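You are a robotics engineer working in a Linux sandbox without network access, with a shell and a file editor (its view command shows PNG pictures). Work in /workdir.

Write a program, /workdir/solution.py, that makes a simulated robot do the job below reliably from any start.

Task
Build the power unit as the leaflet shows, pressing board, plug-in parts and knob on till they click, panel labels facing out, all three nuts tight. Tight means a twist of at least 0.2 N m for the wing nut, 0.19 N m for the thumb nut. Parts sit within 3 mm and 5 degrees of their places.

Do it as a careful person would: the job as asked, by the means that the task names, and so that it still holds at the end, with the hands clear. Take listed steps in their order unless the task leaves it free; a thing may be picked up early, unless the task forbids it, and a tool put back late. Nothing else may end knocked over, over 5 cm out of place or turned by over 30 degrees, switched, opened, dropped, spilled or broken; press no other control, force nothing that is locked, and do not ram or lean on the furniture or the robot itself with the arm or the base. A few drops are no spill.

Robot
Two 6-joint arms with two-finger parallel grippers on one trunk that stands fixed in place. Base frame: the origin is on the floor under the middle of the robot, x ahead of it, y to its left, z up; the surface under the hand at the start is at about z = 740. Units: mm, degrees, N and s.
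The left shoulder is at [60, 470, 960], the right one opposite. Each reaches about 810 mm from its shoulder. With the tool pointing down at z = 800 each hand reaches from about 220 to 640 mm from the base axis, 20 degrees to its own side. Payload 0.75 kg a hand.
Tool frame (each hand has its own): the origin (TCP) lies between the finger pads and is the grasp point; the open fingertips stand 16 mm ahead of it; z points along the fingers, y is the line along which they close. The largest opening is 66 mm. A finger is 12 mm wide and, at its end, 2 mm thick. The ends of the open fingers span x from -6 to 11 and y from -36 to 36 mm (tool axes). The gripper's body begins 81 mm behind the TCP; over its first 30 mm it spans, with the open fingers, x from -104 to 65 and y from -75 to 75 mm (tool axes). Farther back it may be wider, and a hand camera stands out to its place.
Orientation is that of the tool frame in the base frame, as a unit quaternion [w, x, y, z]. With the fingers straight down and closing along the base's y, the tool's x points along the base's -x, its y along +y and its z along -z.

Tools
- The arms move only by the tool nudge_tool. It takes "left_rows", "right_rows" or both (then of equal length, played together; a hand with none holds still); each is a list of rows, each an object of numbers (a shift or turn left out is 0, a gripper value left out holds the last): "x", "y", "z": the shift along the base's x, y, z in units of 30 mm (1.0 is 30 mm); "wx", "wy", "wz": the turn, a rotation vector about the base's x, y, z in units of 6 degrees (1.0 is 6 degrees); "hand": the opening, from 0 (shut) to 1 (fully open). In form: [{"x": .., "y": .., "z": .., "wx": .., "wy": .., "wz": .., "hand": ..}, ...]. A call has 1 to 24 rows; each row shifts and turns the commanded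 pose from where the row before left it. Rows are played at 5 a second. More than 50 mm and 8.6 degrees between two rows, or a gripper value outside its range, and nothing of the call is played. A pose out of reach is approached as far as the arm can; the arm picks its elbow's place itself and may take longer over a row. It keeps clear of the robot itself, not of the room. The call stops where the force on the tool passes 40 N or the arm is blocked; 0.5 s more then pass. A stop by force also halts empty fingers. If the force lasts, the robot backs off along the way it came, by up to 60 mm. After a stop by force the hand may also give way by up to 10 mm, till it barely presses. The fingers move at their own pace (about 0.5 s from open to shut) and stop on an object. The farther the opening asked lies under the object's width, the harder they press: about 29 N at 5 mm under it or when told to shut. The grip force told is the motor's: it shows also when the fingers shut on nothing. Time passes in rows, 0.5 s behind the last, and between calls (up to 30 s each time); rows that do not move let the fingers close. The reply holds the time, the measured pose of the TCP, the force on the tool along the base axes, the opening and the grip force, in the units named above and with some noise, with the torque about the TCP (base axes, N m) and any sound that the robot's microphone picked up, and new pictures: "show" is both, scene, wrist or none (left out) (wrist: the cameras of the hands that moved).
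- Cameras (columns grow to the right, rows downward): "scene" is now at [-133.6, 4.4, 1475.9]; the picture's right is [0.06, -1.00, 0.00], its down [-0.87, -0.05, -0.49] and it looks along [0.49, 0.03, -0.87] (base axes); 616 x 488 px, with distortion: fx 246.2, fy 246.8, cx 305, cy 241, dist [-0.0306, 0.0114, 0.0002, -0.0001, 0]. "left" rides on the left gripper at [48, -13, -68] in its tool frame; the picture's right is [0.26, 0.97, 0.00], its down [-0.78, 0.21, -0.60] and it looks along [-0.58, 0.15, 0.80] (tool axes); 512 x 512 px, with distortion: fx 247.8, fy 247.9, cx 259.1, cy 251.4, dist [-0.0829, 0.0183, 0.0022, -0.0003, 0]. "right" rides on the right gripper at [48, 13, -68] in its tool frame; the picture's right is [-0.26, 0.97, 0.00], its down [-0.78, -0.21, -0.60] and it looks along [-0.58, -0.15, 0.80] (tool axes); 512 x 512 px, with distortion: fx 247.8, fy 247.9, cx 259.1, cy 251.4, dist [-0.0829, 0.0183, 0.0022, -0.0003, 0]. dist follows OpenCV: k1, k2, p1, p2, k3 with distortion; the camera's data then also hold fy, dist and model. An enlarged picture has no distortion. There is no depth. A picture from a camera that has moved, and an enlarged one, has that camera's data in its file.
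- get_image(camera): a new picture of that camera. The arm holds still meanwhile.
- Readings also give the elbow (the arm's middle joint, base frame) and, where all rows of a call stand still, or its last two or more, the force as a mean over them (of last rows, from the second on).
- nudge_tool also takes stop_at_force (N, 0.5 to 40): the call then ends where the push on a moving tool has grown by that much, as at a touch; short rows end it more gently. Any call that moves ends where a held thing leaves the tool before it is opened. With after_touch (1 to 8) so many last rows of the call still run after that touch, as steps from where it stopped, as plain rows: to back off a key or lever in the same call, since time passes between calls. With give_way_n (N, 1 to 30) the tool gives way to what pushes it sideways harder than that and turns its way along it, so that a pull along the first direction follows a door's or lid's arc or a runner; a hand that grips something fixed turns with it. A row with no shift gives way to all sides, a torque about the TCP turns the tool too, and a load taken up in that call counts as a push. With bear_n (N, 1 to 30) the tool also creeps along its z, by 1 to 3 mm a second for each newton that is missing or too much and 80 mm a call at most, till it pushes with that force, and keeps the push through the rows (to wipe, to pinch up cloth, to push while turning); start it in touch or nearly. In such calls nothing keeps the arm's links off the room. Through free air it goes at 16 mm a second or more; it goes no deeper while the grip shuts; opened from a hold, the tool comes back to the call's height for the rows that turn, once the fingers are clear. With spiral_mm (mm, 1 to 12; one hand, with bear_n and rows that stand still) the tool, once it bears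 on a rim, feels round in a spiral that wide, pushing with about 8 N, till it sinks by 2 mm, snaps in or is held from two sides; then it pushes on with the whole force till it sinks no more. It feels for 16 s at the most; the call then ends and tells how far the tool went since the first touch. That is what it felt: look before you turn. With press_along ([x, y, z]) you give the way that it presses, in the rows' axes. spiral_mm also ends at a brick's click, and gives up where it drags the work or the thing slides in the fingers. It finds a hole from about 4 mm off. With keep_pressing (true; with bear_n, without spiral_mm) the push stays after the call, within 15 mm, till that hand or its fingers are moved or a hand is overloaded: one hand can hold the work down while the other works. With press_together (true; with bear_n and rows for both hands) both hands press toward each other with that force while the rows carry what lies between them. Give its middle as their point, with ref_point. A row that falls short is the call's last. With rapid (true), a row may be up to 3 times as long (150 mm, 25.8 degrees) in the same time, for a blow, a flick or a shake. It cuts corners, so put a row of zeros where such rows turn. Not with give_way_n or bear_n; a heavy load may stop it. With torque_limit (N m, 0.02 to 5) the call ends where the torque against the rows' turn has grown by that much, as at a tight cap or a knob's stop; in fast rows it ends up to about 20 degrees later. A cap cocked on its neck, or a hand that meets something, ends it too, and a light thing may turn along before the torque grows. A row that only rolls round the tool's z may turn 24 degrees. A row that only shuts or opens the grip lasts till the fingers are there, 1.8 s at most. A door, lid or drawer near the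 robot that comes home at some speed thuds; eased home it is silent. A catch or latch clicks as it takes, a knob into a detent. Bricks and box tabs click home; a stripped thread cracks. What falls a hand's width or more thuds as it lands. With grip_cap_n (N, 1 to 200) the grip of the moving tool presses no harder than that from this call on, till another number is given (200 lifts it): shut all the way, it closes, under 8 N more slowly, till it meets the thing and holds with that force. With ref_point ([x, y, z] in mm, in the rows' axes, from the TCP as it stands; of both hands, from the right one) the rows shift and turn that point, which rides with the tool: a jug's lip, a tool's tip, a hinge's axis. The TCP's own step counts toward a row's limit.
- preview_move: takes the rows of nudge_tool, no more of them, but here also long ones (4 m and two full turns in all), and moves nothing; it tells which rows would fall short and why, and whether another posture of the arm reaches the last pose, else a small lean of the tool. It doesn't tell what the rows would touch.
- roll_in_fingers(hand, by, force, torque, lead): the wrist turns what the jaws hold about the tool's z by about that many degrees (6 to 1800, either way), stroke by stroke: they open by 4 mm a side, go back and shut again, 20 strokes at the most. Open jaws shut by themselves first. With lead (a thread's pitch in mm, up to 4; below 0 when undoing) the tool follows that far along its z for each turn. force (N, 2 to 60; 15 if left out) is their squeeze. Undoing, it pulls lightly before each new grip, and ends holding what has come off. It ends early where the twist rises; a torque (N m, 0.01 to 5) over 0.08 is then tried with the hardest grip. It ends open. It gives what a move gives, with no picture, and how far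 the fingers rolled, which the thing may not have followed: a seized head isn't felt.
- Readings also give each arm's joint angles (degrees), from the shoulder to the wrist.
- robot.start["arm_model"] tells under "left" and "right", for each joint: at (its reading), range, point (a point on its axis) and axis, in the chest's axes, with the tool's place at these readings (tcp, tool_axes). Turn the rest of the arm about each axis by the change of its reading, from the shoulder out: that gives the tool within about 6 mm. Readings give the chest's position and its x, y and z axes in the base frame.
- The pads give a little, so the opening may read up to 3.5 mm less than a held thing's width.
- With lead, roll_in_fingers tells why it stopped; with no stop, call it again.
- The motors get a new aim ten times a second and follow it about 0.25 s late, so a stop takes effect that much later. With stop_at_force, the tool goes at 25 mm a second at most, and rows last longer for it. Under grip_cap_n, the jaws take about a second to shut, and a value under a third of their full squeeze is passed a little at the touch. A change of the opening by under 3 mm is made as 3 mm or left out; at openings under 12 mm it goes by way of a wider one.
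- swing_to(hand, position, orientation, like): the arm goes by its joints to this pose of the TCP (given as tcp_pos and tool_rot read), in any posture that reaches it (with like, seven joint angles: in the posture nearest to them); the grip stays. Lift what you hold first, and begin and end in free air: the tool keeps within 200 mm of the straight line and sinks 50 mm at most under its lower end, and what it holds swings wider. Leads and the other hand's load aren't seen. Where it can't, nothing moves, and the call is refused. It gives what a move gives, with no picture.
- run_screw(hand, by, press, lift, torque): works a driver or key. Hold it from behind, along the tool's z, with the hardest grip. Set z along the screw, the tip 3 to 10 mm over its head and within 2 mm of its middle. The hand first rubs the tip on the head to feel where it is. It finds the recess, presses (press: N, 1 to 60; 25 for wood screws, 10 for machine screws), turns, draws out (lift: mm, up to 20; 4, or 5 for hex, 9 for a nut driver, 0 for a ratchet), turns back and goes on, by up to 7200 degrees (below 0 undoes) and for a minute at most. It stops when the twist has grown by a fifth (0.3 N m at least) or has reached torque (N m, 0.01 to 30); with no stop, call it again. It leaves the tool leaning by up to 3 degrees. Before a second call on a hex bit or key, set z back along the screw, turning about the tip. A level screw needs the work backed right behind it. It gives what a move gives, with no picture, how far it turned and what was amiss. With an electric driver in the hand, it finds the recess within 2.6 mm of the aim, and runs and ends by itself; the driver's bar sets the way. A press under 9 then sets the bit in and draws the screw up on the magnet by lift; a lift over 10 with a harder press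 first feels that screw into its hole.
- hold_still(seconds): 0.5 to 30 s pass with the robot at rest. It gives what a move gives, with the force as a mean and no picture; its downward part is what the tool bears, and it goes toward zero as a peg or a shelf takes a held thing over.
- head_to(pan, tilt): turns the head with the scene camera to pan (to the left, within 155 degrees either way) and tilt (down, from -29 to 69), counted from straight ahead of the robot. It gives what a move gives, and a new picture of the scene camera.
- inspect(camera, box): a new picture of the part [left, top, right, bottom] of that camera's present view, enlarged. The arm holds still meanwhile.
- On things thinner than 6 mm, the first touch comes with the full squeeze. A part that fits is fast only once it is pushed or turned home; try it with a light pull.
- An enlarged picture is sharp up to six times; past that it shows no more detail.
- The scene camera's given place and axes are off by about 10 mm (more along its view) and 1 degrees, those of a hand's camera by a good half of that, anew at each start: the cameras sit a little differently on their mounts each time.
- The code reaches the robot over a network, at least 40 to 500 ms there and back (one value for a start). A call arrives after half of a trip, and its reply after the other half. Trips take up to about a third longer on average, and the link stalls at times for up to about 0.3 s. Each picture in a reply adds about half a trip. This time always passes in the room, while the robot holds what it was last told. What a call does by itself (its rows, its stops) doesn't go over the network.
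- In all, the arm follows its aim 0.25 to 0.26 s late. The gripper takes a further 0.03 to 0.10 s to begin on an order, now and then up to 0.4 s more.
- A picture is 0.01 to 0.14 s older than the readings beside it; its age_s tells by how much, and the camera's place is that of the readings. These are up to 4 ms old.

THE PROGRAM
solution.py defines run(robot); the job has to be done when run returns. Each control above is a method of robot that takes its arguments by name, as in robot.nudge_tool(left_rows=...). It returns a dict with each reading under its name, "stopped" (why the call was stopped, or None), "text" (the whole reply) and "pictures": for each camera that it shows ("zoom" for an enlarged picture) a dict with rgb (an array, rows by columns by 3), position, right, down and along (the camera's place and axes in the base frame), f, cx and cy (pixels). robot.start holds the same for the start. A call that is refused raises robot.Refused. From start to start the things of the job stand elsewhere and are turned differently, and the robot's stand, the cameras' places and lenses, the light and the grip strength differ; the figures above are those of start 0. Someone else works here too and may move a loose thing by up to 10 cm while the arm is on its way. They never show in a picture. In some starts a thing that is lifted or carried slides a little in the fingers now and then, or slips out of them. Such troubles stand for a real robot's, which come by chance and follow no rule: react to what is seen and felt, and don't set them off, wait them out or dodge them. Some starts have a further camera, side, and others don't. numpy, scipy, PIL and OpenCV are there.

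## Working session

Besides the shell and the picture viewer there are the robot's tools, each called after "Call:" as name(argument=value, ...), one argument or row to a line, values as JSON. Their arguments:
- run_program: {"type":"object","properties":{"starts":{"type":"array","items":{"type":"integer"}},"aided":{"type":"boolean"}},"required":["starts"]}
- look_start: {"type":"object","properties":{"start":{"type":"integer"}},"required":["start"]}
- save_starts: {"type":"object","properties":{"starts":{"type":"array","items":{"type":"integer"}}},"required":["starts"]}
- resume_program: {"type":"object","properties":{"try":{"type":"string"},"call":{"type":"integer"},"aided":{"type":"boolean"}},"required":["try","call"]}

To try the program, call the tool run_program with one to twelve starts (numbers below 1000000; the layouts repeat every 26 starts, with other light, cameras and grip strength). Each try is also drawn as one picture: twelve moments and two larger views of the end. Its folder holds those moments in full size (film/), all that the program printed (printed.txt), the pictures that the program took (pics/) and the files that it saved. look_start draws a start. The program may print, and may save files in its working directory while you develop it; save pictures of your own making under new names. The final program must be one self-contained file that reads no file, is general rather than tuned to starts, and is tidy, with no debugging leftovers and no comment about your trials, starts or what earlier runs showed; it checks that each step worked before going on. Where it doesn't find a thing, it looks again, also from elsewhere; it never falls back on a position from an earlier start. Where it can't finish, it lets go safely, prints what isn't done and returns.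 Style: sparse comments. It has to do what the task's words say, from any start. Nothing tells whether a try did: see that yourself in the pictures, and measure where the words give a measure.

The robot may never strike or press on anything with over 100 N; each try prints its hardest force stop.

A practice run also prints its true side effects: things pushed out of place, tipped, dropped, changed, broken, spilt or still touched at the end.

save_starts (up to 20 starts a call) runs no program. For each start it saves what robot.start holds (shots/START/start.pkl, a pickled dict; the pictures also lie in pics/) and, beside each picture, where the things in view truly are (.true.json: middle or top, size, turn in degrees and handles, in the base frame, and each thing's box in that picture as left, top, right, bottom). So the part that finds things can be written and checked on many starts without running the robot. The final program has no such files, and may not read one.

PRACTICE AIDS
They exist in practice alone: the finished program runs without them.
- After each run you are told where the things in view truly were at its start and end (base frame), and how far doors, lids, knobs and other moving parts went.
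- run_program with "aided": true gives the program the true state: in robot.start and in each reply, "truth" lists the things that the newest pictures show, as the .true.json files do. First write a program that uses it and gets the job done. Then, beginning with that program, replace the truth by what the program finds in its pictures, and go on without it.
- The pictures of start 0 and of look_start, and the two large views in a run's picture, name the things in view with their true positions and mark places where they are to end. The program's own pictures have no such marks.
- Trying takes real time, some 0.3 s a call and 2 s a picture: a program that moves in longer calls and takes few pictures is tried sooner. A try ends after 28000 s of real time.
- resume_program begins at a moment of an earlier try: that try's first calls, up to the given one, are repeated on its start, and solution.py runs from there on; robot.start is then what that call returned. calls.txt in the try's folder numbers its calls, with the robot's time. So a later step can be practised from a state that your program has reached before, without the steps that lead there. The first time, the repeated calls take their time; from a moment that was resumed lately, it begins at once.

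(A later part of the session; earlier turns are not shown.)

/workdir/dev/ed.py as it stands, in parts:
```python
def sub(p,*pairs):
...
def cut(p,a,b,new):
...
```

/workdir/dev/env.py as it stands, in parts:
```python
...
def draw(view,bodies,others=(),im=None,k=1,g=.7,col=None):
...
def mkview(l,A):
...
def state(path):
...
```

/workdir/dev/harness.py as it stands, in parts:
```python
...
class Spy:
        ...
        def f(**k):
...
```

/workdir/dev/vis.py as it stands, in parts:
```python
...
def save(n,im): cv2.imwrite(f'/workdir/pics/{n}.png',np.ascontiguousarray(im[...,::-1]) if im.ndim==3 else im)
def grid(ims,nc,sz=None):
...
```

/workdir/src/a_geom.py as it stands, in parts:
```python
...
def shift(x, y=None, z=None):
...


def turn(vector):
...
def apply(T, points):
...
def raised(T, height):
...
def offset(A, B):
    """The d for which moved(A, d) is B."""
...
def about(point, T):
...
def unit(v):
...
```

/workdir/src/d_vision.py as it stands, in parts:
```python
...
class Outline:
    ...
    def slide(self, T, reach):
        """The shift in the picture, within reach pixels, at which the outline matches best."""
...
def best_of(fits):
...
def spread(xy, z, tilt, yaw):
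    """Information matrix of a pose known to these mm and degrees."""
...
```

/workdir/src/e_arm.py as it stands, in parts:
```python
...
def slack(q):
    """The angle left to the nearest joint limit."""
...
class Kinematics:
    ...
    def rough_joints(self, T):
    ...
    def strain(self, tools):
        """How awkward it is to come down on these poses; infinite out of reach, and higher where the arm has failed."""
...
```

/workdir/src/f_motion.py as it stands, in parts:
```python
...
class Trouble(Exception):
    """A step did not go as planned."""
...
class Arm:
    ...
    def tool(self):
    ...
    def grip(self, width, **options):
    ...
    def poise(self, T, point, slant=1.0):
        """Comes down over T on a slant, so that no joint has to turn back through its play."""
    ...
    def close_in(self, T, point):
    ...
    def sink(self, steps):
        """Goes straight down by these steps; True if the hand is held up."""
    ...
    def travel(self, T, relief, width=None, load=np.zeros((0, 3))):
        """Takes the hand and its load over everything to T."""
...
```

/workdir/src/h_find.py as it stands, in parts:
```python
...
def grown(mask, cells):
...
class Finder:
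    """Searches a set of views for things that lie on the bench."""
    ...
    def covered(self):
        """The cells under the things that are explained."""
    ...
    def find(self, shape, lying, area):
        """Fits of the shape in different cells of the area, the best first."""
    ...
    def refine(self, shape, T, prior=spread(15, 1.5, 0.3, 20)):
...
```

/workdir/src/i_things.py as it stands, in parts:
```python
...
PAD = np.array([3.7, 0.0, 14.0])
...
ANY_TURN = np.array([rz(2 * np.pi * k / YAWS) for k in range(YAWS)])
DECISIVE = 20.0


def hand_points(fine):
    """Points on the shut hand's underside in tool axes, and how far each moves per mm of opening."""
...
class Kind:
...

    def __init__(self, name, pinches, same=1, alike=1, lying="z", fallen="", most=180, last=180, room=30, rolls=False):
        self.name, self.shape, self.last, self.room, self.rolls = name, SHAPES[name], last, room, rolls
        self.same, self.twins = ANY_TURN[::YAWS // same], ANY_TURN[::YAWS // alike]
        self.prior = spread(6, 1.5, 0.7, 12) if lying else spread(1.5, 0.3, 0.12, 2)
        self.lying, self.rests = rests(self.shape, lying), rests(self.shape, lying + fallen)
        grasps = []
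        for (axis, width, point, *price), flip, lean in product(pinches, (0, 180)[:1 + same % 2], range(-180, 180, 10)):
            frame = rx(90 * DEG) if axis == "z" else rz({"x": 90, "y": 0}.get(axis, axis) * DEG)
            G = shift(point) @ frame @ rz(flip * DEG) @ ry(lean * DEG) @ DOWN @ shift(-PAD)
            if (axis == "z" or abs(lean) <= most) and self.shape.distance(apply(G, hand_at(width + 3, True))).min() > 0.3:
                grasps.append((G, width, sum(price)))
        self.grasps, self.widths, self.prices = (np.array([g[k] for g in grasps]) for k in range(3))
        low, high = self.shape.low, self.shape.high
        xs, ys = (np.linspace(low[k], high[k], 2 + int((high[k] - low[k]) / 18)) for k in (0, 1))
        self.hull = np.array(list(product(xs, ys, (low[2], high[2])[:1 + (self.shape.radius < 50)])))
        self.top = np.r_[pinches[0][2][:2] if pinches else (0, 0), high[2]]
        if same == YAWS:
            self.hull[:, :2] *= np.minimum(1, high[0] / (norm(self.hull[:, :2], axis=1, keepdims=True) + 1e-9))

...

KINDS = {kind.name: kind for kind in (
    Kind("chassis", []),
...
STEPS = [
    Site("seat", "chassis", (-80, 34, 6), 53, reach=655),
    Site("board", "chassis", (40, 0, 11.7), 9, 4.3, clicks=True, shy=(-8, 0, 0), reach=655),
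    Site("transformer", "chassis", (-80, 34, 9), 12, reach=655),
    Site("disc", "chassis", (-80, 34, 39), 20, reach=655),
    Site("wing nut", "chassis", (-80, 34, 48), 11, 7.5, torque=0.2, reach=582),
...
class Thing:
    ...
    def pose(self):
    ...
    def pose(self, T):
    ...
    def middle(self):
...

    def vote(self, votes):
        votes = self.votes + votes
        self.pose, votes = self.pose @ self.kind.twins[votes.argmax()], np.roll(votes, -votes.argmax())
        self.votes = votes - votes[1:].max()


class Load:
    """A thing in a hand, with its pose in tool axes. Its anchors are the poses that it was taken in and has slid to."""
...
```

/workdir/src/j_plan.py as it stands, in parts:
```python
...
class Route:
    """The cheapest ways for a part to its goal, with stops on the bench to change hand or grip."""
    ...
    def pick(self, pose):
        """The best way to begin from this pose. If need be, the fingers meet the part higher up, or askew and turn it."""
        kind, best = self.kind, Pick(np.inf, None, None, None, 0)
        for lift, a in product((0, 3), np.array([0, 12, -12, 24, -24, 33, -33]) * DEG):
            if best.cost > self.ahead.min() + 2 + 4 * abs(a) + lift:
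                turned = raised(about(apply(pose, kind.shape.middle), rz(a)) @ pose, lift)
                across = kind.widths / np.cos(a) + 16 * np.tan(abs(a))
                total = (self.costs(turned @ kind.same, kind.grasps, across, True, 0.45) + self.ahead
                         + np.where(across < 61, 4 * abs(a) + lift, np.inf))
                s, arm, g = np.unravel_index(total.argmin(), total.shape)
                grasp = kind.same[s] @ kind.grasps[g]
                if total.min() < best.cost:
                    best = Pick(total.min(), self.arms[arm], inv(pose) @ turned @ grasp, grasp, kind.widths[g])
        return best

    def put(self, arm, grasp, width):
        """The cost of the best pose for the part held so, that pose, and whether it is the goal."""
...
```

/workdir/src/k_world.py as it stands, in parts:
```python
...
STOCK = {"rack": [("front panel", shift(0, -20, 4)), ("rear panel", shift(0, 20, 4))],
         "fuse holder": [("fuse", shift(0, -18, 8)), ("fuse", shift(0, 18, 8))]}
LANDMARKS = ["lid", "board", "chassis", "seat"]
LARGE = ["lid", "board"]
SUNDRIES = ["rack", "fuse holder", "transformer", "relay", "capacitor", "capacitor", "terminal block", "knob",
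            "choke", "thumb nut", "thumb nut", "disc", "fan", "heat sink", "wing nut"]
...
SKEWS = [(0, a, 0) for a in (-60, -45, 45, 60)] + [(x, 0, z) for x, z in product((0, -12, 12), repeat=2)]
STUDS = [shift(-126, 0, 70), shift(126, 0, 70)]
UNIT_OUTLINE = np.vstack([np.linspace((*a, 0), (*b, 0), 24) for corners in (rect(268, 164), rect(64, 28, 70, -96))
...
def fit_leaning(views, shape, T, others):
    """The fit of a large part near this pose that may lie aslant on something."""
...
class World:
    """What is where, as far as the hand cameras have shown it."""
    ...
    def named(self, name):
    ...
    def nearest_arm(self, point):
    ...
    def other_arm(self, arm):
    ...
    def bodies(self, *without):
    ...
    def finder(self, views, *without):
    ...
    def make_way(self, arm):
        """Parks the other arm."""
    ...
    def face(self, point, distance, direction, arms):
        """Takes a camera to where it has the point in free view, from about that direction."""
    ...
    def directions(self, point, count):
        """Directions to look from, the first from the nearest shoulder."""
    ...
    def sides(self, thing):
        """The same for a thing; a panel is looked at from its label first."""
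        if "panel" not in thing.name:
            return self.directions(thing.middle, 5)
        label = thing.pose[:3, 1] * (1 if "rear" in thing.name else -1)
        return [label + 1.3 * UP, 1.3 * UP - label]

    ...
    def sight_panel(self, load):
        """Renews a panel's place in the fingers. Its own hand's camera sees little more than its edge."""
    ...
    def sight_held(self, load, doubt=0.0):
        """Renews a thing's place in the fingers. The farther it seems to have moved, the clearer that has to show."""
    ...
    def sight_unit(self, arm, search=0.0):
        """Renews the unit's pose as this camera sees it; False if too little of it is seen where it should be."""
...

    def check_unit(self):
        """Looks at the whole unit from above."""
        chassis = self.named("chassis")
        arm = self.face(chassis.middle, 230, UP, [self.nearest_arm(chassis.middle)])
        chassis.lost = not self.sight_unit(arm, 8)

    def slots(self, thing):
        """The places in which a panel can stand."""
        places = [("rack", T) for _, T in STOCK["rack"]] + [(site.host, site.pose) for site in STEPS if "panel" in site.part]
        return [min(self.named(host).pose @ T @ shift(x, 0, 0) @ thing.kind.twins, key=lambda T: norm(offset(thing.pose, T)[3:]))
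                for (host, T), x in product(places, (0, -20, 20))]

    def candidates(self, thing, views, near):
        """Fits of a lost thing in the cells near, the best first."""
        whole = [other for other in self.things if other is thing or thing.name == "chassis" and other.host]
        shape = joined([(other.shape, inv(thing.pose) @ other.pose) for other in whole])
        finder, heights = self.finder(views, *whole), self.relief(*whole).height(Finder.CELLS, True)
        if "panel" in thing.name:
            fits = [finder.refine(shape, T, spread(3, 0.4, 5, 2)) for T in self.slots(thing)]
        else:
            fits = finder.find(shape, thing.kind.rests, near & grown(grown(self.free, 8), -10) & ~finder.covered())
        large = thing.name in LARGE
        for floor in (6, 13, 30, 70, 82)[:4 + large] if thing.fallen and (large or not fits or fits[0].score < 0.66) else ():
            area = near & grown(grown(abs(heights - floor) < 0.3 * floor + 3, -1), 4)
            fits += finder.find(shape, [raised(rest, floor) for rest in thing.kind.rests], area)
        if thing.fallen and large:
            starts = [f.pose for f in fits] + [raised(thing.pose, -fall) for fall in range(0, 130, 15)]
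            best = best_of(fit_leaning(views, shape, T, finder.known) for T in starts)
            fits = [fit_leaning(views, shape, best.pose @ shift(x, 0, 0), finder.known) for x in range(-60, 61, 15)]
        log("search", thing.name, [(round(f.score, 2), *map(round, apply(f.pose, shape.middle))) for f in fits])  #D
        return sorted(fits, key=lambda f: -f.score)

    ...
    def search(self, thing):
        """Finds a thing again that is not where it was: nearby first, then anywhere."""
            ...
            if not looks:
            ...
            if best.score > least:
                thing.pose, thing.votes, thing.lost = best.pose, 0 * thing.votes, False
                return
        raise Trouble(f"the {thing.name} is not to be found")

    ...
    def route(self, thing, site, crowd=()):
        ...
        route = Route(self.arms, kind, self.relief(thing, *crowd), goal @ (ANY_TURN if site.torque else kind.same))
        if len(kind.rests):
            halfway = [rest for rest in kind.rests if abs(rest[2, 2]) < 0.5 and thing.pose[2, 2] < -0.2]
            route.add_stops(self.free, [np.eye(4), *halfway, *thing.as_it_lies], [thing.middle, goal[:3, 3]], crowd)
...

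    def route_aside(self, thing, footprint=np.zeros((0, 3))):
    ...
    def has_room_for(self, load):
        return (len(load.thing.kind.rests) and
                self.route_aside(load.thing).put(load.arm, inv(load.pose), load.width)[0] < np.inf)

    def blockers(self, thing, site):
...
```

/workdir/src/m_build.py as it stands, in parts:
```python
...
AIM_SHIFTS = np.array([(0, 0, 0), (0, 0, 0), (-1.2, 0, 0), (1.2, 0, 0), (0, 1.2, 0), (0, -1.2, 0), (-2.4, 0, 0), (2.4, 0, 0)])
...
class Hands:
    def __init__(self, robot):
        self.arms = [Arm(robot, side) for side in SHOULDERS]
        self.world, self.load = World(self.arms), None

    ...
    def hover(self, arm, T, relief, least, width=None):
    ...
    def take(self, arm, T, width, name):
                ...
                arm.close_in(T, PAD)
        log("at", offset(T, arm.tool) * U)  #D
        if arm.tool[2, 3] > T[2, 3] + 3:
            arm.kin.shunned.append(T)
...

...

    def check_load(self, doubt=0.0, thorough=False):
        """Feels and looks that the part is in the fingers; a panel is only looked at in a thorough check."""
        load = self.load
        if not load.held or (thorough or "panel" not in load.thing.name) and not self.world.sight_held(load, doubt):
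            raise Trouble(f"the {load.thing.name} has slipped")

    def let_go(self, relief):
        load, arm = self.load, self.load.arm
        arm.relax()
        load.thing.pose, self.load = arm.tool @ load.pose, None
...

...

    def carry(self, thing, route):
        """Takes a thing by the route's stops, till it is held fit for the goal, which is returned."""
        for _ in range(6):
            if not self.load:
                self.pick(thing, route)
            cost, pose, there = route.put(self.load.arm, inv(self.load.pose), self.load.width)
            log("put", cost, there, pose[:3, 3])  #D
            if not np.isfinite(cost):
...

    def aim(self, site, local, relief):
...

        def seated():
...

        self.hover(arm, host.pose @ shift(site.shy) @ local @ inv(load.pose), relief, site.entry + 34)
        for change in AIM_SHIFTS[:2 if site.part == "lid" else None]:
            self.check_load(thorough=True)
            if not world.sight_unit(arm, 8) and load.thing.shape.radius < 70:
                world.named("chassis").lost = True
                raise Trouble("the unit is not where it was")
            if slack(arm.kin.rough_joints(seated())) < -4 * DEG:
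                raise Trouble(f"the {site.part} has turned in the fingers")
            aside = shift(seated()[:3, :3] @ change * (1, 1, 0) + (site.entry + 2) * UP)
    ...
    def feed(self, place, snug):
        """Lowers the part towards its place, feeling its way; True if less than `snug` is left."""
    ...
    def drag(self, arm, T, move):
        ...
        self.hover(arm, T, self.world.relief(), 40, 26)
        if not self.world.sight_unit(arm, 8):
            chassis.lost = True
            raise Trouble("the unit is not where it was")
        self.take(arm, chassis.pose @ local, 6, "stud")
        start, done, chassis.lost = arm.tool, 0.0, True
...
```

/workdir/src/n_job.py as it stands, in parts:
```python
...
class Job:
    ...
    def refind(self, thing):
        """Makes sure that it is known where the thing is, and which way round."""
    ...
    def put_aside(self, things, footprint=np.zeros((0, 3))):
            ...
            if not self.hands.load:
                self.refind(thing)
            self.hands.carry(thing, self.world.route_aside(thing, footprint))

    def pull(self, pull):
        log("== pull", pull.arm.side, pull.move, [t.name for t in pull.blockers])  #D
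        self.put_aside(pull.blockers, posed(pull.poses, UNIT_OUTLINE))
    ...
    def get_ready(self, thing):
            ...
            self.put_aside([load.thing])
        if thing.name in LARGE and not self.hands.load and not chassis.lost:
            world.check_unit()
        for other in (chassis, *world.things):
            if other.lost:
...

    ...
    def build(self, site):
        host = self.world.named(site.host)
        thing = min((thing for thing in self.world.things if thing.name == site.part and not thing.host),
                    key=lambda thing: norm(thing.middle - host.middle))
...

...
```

```bash
cd /workdir && python3 - <<'EOF'
exec(open('dev/ed.py').read())
sub('src/i_things.py',
'''    def __init__(self, name, pinches, same=1''','''    askew = 0.45

    def __init__(self, name, pinches, same=1''',
'[:1 + (self.shape.radius < 50)]','[:1 + (name not in LARGE)]',
'DECISIVE = 20.0\n','DECISIVE = 20.0\nLARGE = ["lid", "board"]\nPANEL_HEIGHT = 61.5\n',
'''KINDS = {kind.name''','''class FallenPanel(Kind):
    """A panel that lies or leans, and has to be taken by its long edges."""

    askew = 0.8

    def __init__(self, name):
        super().__init__(name, [("z", PANEL_HEIGHT, (x, y, PANEL_HEIGHT / 2), abs(x) / 100)
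                                for x, y in product(range(-90, 91, 15), (-2.2, 2.2))], lying="yY")
        square = abs(self.grasps[:, 1, 2]) > 0.8
        self.grasps, self.widths, self.prices = self.grasps[square], self.widths[square], self.prices[square]
        self.twins, self.prior = np.array([about(self.shape.middle, ry(a)) for a in (0, np.pi)]), spread(5, 2, 2, 4)


KINDS = {kind.name''',
'''    def vote(self, votes):''','''    def found(self, pose):
        toppled = "panel" in self.name and pose[2, 2] < 0.9
        self.kind = FallenPanel(self.name) if toppled else KINDS[self.name]
        self.pose, self.votes, self.lost = pose, 0 * self.votes, False

    def vote(self, votes):''')
sub('src/j_plan.py','across, True, 0.45)','across, True, kind.askew)','across < 61,','across < 62,')
sub('src/k_world.py','LARGE = ["lid", "board"]\n','',
'thing.pose, thing.votes, thing.lost = best.pose, 0 * thing.votes, False\n                return\n','return thing.found(best.pose)\n',
'''    def check_unit(self):
        """Looks at the whole unit from above."""
        chassis = self.named("chassis")
        arm = self.face(chassis.middle, 230, UP, [self.nearest_arm(chassis.middle)])
        chassis.lost = not self.sight_unit(arm, 8)
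''','''    def check_unit(self, arm):
        if not self.sight_unit(arm, 8):
            self.named("chassis").lost = True
            raise Trouble("the unit is not where it was")
''',
'''        if "panel" not in thing.name:
            return self.directions(thing.middle, 5)''','''        if thing.kind.lying:
            return self.directions(thing.middle, 5)''',
'"""The same for a thing; a panel is looked at','"""The same for a thing; a standing panel is looked at',
'''            fits = [finder.refine(shape, T, spread(3, 0.4, 5, 2)) for T in self.slots(thing)]
        else:
            fits = finder.find(shape, thing.kind.rests, near & grown(grown(self.free, 8), -10) & ~finder.covered())
''','''            return [self.find_panel(thing, finder, near)]
        fits = finder.find(shape, thing.kind.rests, near & grown(grown(self.free, 8), -10) & ~finder.covered())
''',
'        if len(kind.rests):\n','        if kind.lying:\n',
'''        return (len(load.thing.kind.rests) and
                self.route_aside(load.thing).put(load.arm, inv(load.pose), load.width)[0] < np.inf)
''','''        return "panel" in load.thing.name or self.route_aside(load.thing).put(load.arm, inv(load.pose), load.width)[0] < np.inf

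    def meeting(self, load, grasp):
        """The pose in mid air at which the other hand can best take the load by this grasp."""
        giver, taker, hold = load.arm, self.other_arm(load.arm), inv(load.pose)
        axes, across = np.array([hold[:3, 2], grasp[:3, 2]]), unit((taker.shoulder - giver.shoulder)[:3, 3])
        vee = turn(Rotation.align_vectors([across - UP, -across - UP], axes)[0].as_rotvec()) @ shift(-load.thing.shape.middle)
        poses = np.array([shift(x, 0, z) @ rz(yaw * DEG) @ ry(lean * DEG) @ vee for x, z, yaw, lean in
                          product((330, 370, 410), (940, 980, 1020), range(-30, 31, 15), (0, -15, -30))])
        cost = sum(arm.kin.strain(poses @ G @ shift(0, 0, back)) for arm, G in ((giver, hold), (taker, grasp)) for back in (0, -70))
        if not np.isfinite(cost.min()):
            raise Trouble(f"the {load.thing.name} cannot be handed over")
        return poses[cost.argmin()]
''')
cut('src/k_world.py','    def slots(self, thing):','    def candidates(self',
'''    def find_panel(self, thing, finder, near):
        """The fit of a lost panel, which may stand in a slot, or lie or lean in the cells near."""
        shape, flat = thing.shape, FallenPanel(thing.name)
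        places = [("rack", T) for _, T in STOCK["rack"]] + [(site.host, site.pose) for site in STEPS if site.part == thing.name]
        standing = best_of(finder.refine(shape, self.named(host).pose @ T @ shift(x, 0, 0) @ twin, spread(3, 0.4, 5, 2))
                           for (host, T), x, twin in product(places, (0, -20, 20), KINDS[thing.name].twins))
        leaning = [shift(0, 0, 1 - min(np.cos(a), 0) * PANEL_HEIGHT) @ rx(a) for a in np.outer((1, -1), (20, 45, 68, 112)).flat * DEG]
        level_rests = [raised(rest, floor) for rest, floor in product(flat.rests, (1, 19, 70))]
        starts = [f.pose for rest in leaning + level_rests for f in finder.find(shape, [rest], near & grown(self.free, 8))[:1]]
        best = standing
        for _ in range(2):
            best = best_of([best, *[fit_leaning(finder.views, shape, T, finder.known) for T in starts]])
            starts = [best.pose @ shift(x, 0, 0) @ twin @ turned for x, twin, turned in
                      product((0, -30, 30), flat.twins, KINDS[thing.name].twins)]
        log("search", thing.name, standing.score, best.score, apply(best.pose, shape.middle), best.pose[2, :3] * 10)  #D
        return best if best.score > standing.score + 0.06 else standing

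'''.replace('np.outer((1, -1), (20, 45, 68, 112)).flat * DEG','PANEL_LEANS'))
sub('src/k_world.py','STUDS = [','PANEL_LEANS = np.outer((1, -1), (20, 45, 68, 112)).ravel() * DEG\nSTUDS = [')
cut('src/m_build.py','    def check_load(self','    def let_go(self',
'''    def check_load(self, doubt=0.0, thorough=False):
        """Feels and looks that the part is in the fingers; a panel that is held by its faces takes a thorough check to see."""
        load = self.load
        if load.held and load.width < 3 and thorough:
            self.world.sight_panel(load)
        if not load.held or load.width > 3 and not self.world.sight_held(load, doubt):
            raise Trouble(f"the {load.thing.name} has slipped")

''')
sub('src/m_build.py',
'self.world, self.load = World(self.arms), None','self.world, self.load, self.shifts = World(self.arms), None, cycle(AIM_SHIFTS)',
'''        log("at", offset(T, arm.tool) * U)  #D
        if arm.tool[2, 3] > T[2, 3] + 3:''','''        if width == PANEL_HEIGHT:
            arm.sink([2] * 4)
        log("at", offset(T, arm.tool) * U)  #D
        if arm.tool[2, 3] > T[2, 3] + 3:''',
'''            if not self.load:
                self.pick(thing, route)
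''','''            if not self.load:
                self.look_ahead(thing, route)
                self.pick(thing, route)
''',
'''    def carry(self, thing, route):''','''    def hand_over(self, along, lean):
        """Passes a panel to the other hand, which takes its upper edge this far from the middle, and leaning away."""
        load, thing, giver, relief = self.load, self.load.thing, self.load.arm, self.world.relief(self.load.thing)
        taker, away = self.world.other_arm(giver), rz(np.pi * (apply(inv(load.pose), -60 * UP)[0] > 0))
        grasp = away @ shift(along, 0, 42) @ ry(lean * DEG) @ DOWN @ shift(-PAD)
        self.world.make_way(giver)
        giver.travel(self.world.meeting(load, grasp) @ inv(load.pose), relief, None, load.hull)
        self.check_load()
        thing.pose = giver.tool @ load.pose
        taker.travel(thing.pose @ grasp @ shift(0, 0, -70), relief, 30)
        taker.slide(thing.pose @ grasp, 8)
        taker.grip(0)
        log("handed", offset(thing.pose @ grasp, taker.tool) * U, taker.width, giver.width, taker.q / DEG, giver.q / DEG)  #D
        taken = Load(taker, thing, grasp, 2)
        self.load, leaving = (taken, load) if taken.held else (load, taken)
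        leaving.arm.grip(leaving.width + 28)
        leaving.arm.slide(leaving.arm.tool @ shift(0, 0, -70), 8)
        self.world.make_way(self.load.arm)
        if self.load is load:
            raise Trouble(f"the other hand has missed the {thing.name}")

    def stand_in_rack(self):
        """Stands the held panel in the rack, which also turns it straight in the fingers."""
        thing, rack = self.load.thing, self.world.named("rack")
        arm, relief = self.world.nearest_arm(rack.middle), self.world.relief(thing)
        while self.load.width == PANEL_HEIGHT or self.load.arm is not arm:
            self.hand_over(*((55, 40) if self.load.arm is arm else (40, 10)))
        load = self.load
        slot = min(rack.pose @ STOCK["rack"][0][1] @ KINDS[thing.name].twins, key=lambda T: arm.kin.strain(T @ load.grasp))
        self.hover(arm, slot @ load.grasp, relief, 70)
        self.check_load(thorough=True)
        straight = shift(apply(inv(load.pose), PAD) - apply(load.grasp, PAD)) @ load.grasp
        droop = max(slot[2, 3] - apply(slot @ straight, load.hull)[:, 2].min(), 0)
        arm.poise(raised(slot @ straight, 16 + droop), PAD)
        arm.close_in(raised(slot @ straight, 16 + droop), PAD)
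        load.pose = inv(straight)
        if not self.feed(slot, 5):
            raise Trouble(f"the {thing.name} does not go into the rack")
        self.let_go(relief)
        thing.lost = True

    def look_ahead(self, thing, route):
        """A large part hides the unit, so the arm that is to put it in looks at the unit beforehand."""
        if thing.name in LARGE:
            _, arm, _, grasp, width = route.pick(thing.pose)
            if arm and route.put(arm, grasp, width)[2]:
                self.world.check_unit(self.world.face(self.world.named("chassis").middle, 230, UP, [arm]))

    def carry(self, thing, route):''',
'''        for change in AIM_SHIFTS[:2 if site.part == "lid" else None]:
            self.check_load(thorough=True)
            if not world.sight_unit(arm, 8) and load.thing.shape.radius < 70:
                world.named("chassis").lost = True
                raise Trouble("the unit is not where it was")
            if slack(arm.kin.rough_joints(seated())) < -4 * DEG:
''','''        for change in islice(self.shifts, 2 if site.part == "lid" else len(AIM_SHIFTS)):
            self.check_load(thorough=True)
            if load.thing.shape.radius < 70:
                world.check_unit(arm)
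            else:
                world.sight_unit(arm, 8)
            swing = norm(offset(load.grasp, inv(load.pose))[3:])
            if slack(arm.kin.rough_joints(seated())) < -4 * DEG or "panel" in site.part and swing > 9 * DEG:
''',
'''        if not self.world.sight_unit(arm, 8):
            chassis.lost = True
            raise Trouble("the unit is not where it was")
''','''        self.world.check_unit(arm)
''')
sub('src/n_job.py',
'''            self.hands.carry(thing, self.world.route_aside(thing, footprint))
''','''            if "panel" in thing.name:
                self.hands.stand_in_rack()
            else:
                self.hands.carry(thing, self.world.route_aside(thing, footprint))

    def stand_up(self, panel):
        route = Route(self.hands.arms, panel.kind, self.world.relief(panel), np.zeros((0, 4, 4)))
        route.ahead = panel.kind.prices
        self.hands.pick(panel, route)
        self.hands.stand_in_rack()
''',
'''        if thing.name in LARGE and not self.hands.load and not chassis.lost:
            world.check_unit()
''','',
'''            self.refind(thing)
        route = self.open_route''','''            self.refind(thing)
        if isinstance(thing.kind, FallenPanel):
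            self.stand_up(thing)
            raise Trouble(f"the {thing.name} keeps falling over")
        route = self.open_route''',
'''        host = self.world.named(site.host)
        thing = min(''','''        host, self.hands.shifts = self.world.named(site.host), cycle(AIM_SHIFTS)
        thing = min(''')
EOF
python3 dev/lint.py; cat dev/go.sh; cat > dev/fp.py <<'EOF'
# offline panel search: fp.py RUN STATE name views...
exec(open('/workdir/dev/env.py').read())
log=lambda *a:print(*[np.round(x,2) if not isinstance(x,str) else x for x in a])
run=sys.argv[1];A,W=state(f'{run}/state{sys.argv[2]}');t=W.named(sys.argv[3]+' panel')
V=[mkview(pickle.load(open(f'/workdir/runs/{run}/v/{n}.pkl','rb')),A) for n in sys.argv[4:]]
t0=time.process_time();f=W.candidates(t,V,norm(Finder.CELLS-t.middle[:2],axis=2)<200)[0];print(time.process_time()-t0);t.found(f.pose)
r=Route(W.arms,t.kind,W.relief(t),np.zeros((0,4,4)));r.ahead=t.kind.prices;p=r.pick(t.pose);print(len(t.kind.grasps),p.cost,p.arm and apply(p.grasp,PAD))
save('c1',grid([draw(v,[(t.shape,t.pose)],[*W.bodies(t),*v.hand]) for v in V],4,(400,400)))
EOF
python3 dev/fp.py 044_start63 1001 front 1016 1018 1021
```

```text
attr? {'as_rotvec', 'from_matrix', 'CELLS', 'askew', 'CORNER', 'from_rotvec', 'SPREAD', 'setter'}
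name? set() unused set()
2716 lines; long: 6
#!/bin/bash
# go.sh [STATEFILE|-] 'python list of step numbers (i0 = the state's)' [code before]
cat > /workdir/solution.py <<EOT
exec(open('/workdir/dev/harness.py').read())
def run(robot):
  try:
    J=Job(Spy(robot));H=J.hands;W=J.world
    i0=(W.survey() or 0) if '$1'=='-' else restore(H,'/workdir/runs/$1.pkl')
    $3
    for i in ${2:-range(i0,20)}:
        J.sites=STEPS[i:];dump(H,i);J.build(STEPS[i])
    dump(H,i+1);J.retire();log('ALL DONE')
  except Exception: log(traceback.format_exc())
EOT
search front panel 0.49 0.99 [479.14 527.43 742.75] [ 0.02  9.98 -0.68]
9.279786956999999
728 3.0729875341057777 [ 0.    2.2  30.75]
```

```bash
cd /workdir && wc -l src/*.py && cat dev/full.sh dev/go.sh && ls runs | tail -30
```

```text
   101 src/a_geom.py
   127 src/b_shape.py
   164 src/c_parts.py
   224 src/d_vision.py
   110 src/e_arm.py
   284 src/f_motion.py
   101 src/g_calibrate.py
   264 src/h_find.py
   226 src/i_things.py
   162 src/j_plan.py
   503 src/k_world.py
   309 src/m_build.py
   181 src/n_job.py
  2756 total
#!/bin/bash
# the real program with logging
cat > /workdir/solution.py <<EOT
exec(open('/workdir/dev/harness.py').read())
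TRIES=10;real=run
def run(robot):
  try: real(Spy(robot));log('ALL OVER')
  except Exception: log(traceback.format_exc());print('CRASH')
EOT
#!/bin/bash
# go.sh [STATEFILE|-] 'python list of step numbers (i0 = the state's)' [code before]
cat > /workdir/solution.py <<EOT
exec(open('/workdir/dev/harness.py').read())
def run(robot):
  try:
    J=Job(Spy(robot));H=J.hands;W=J.world
    i0=(W.survey() or 0) if '$1'=='-' else restore(H,'/workdir/runs/$1.pkl')
    $3
    for i in ${2:-range(i0,20)}:
        J.sites=STEPS[i:];dump(H,i);J.build(STEPS[i])
    dump(H,i+1);J.retire();log('ALL DONE')
  except Exception: log(traceback.format_exc())
EOT
042_start13
042_start14
042_start20
042_start3
042_start5
042_start9
043_start35
043_start38
043_start39
043_start40
043_start41
043_start43
043_start44
043_start45
043_start46
043_start47
043_start48
043_start49
044_start53
044_start55
044_start57
044_start63
044_start64
044_start65
044_start66
044_start67
044_start68
044_start69
044_start72
044_start74
```

```bash
cd /workdir && cat src/n_job.py
```

```text
# ---------------------------------------------------------------- the job

TRIES = 10


class Job:
    def __init__(self, robot):
        self.robot, self.hands = robot, Hands(robot)
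        self.world, self.sites = self.hands.world, list(STEPS)

    def persist(self, step, *about):
        for _ in range(TRIES):
            try:
                return step(*about)
            except (Trouble, self.robot.Refused) as trouble:
                log("!!! TROUBLE", trouble)  #D
                last = trouble
                self.recover()
        raise Trouble(last)

    def recover(self):
        """Gets the hands clear after a mishap."""
        load = self.hands.load
        for arm in self.hands.arms:
            if not arm.parked:
                with suppress(Stopped):
                    arm.relax()
                    if load and load.arm is arm:
                        load.thing.pose = arm.tool @ load.pose
                        if not load.held:
                            load.thing.lost, load.thing.fallen, self.hands.load = True, True, None
                    elif arm.squeezing:
                        arm.grip(arm.width + 10)
                    points = np.vstack([hand_at(arm.width), *([load.hull] if load and load.arm is arm else [])])
                    lift = self.world.relief(load and load.thing).lift(apply(arm.tool, points)) + 20
                    if lift > 5:
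                        arm.rise(min(lift, 90), 10)

    def refind(self, thing):
        """Makes sure that it is known where the thing is, and which way round."""
        if thing.lost:
            self.world.search(thing)
        if not thing.told and not self.world.tell_apart(thing):
            thing.lost = True
            raise Trouble(f"the {thing.name} is not where it was")

    def put_aside(self, things, footprint=np.zeros((0, 3))):
        for thing in things:
            log("== aside", thing.name)  #D
            if not self.hands.load:
                self.refind(thing)
            if "panel" in thing.name:
                self.hands.stand_in_rack()
            else:
                self.hands.carry(thing, self.world.route_aside(thing, footprint))

    def stand_up(self, panel):
        route = Route(self.hands.arms, panel.kind, self.world.relief(panel), np.zeros((0, 4, 4)))
        route.ahead = panel.kind.prices
        self.hands.pick(panel, route)
        self.hands.stand_in_rack()

    def pull(self, pull):
        log("== pull", pull.arm.side, pull.move, [t.name for t in pull.blockers])  #D
        self.put_aside(pull.blockers, posed(pull.poses, UNIT_OUTLINE))
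        self.hands.drag(pull.arm, pull.tool, pull.move)
        self.refind(self.world.named("chassis"))

    def get_ready(self, thing):
        """Frees the hands where it can, finds what is lost, and draws the unit within reach for the next part."""
        world, chassis, load = self.world, self.world.named("chassis"), self.hands.load
        if load and (load.thing is not thing or world.has_room_for(load)):
            self.put_aside([load.thing])
        for other in (chassis, *world.things):
            if other.lost:
                self.refind(other)
        for _ in range(4):
            if not self.hands.load and world.overreach(chassis.pose, self.sites[:1])[0] > 0:
                for pull in islice(world.pulls(self.sites, False), 1):
                    self.pull(pull)

    def open_route(self, thing, site):
        """The part's route, once the other parts or the unit are out of its way."""
        for _ in range(4):
            route = self.world.route(thing, site)
            if self.hands.load or route.pick(thing.pose).arm:
                return route
            blockers = self.world.blockers(thing, site)
            if blockers:
                self.put_aside(*blockers)
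            else:
                self.pull(self.world.freeing_pull(thing, self.sites))
        raise Trouble(f"the {thing.name} has no way to its place")

    def place(self, site, thing):
        world, hands, host = self.world, self.hands, self.world.named(site.host)
        self.get_ready(thing)
        if not hands.load:
            self.refind(thing)
        if isinstance(thing.kind, FallenPanel):
            self.stand_up(thing)
            raise Trouble(f"the {thing.name} keeps falling over")
        route = self.open_route(thing, site)
        local, arm = inv(host.pose) @ hands.carry(thing, route), hands.load.arm
        hands.insert(site, local, route.relief)
        miss = self.misfit(arm, thing, host, local)
        if site.clicks and not arm.clicked and miss < 7:
            with suppress(Stopped):
                hands.press(arm, thing)
            miss = self.misfit(arm, thing, host, local)
        if not (site.clicks and arm.clicked) and miss > (1 if site.clicks else 8 if site.torque else 3):
            raise Trouble(f"the {thing.name} does not sit right")
        if thing.shape.radius > 70 and miss < 3:
            return moved(local, offset(local, inv(host.pose) @ thing.pose) * (1, 1, 0, 0, 0, 1))
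        return local

    def misfit(self, arm, thing, host, local):
        """How far the part under the hand is seen to be from its place, a degree of tilt counting 0.6 mm."""
        if "panel" in thing.name:
            near_side = max(self.world.sides(thing), key=lambda side: side @ (arm.shoulder[:3, 3] - thing.middle))
            self.world.face(thing.middle, 240, near_side, [arm])
        self.world.sight_unit(arm)
        if not self.world.sight(arm, thing, spread(2, 2, 3, 3), 4, host.pose @ local):
            return np.inf
        d = offset(host.pose @ local, thing.pose)
        log("check", d * U, arm.heard)  #D
        return max(norm(d[:3]), 0.6 * norm(d[3:5]) / DEG)

    def tighten(self, site, nut):
        """Screws the nut down; False if it turns out not to be on its thread."""
        host, twists = self.world.named(site.host), [0.0]
        for _ in range(2):
            self.get_ready(nut)
            nut.pose = shift(*(host.pose @ site.pose - nut.pose)[:2, 3], 0) @ nut.pose
            with suppress(Missing):
                for _ in range(25):
                    twists += self.hands.screw(nut, site.torque, self.world.relief(nut))
                    host.pose = shift(*(nut.pose - host.pose @ site.pose)[:2, 3], 0) @ host.pose
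                    if max(twists) > site.torque + 0.04 or sum(twist > site.torque for twist in twists) > 3:
                        return True
                raise Trouble(f"the {nut.name} does not get tight")
        nut.lost = nut.fallen = True
        return False

    def build(self, site):
        host, self.hands.shifts = self.world.named(site.host), cycle(AIM_SHIFTS)
        thing = min((thing for thing in self.world.things if thing.name == site.part and not thing.host),
                    key=lambda thing: norm(thing.middle - host.middle))
        for _ in range(4):
            local = self.persist(self.place, site, thing)
            if not site.torque or self.persist(self.tighten, site, thing):
                turned = site.pose @ rz(heading((inv(host.pose) @ thing.pose)[:, 0]))
                thing.host, thing.local = host, turned if site.torque else local
                return
        raise Trouble(f"the {thing.name} does not stay on its thread")

    def work(self):
        self.persist(self.world.survey)
        while self.sites:
            checkpoint(self)  #D
            self.build(self.sites[0])
            del self.sites[0]

    def retire(self):
        if self.hands.load:
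            self.put_aside([self.hands.load.thing])
        self.world.make_way(None)


def run(robot):
    job = Job(robot)
    try:
        job.work()
    except Trouble as trouble:
        print(f"Stopped, because {trouble}. Not done:", ", ".join(site.part for site in job.sites))
    try:
        job.persist(job.retire)
    except Trouble as trouble:
        print(f"The hands are not parked, because {trouble}.")
```

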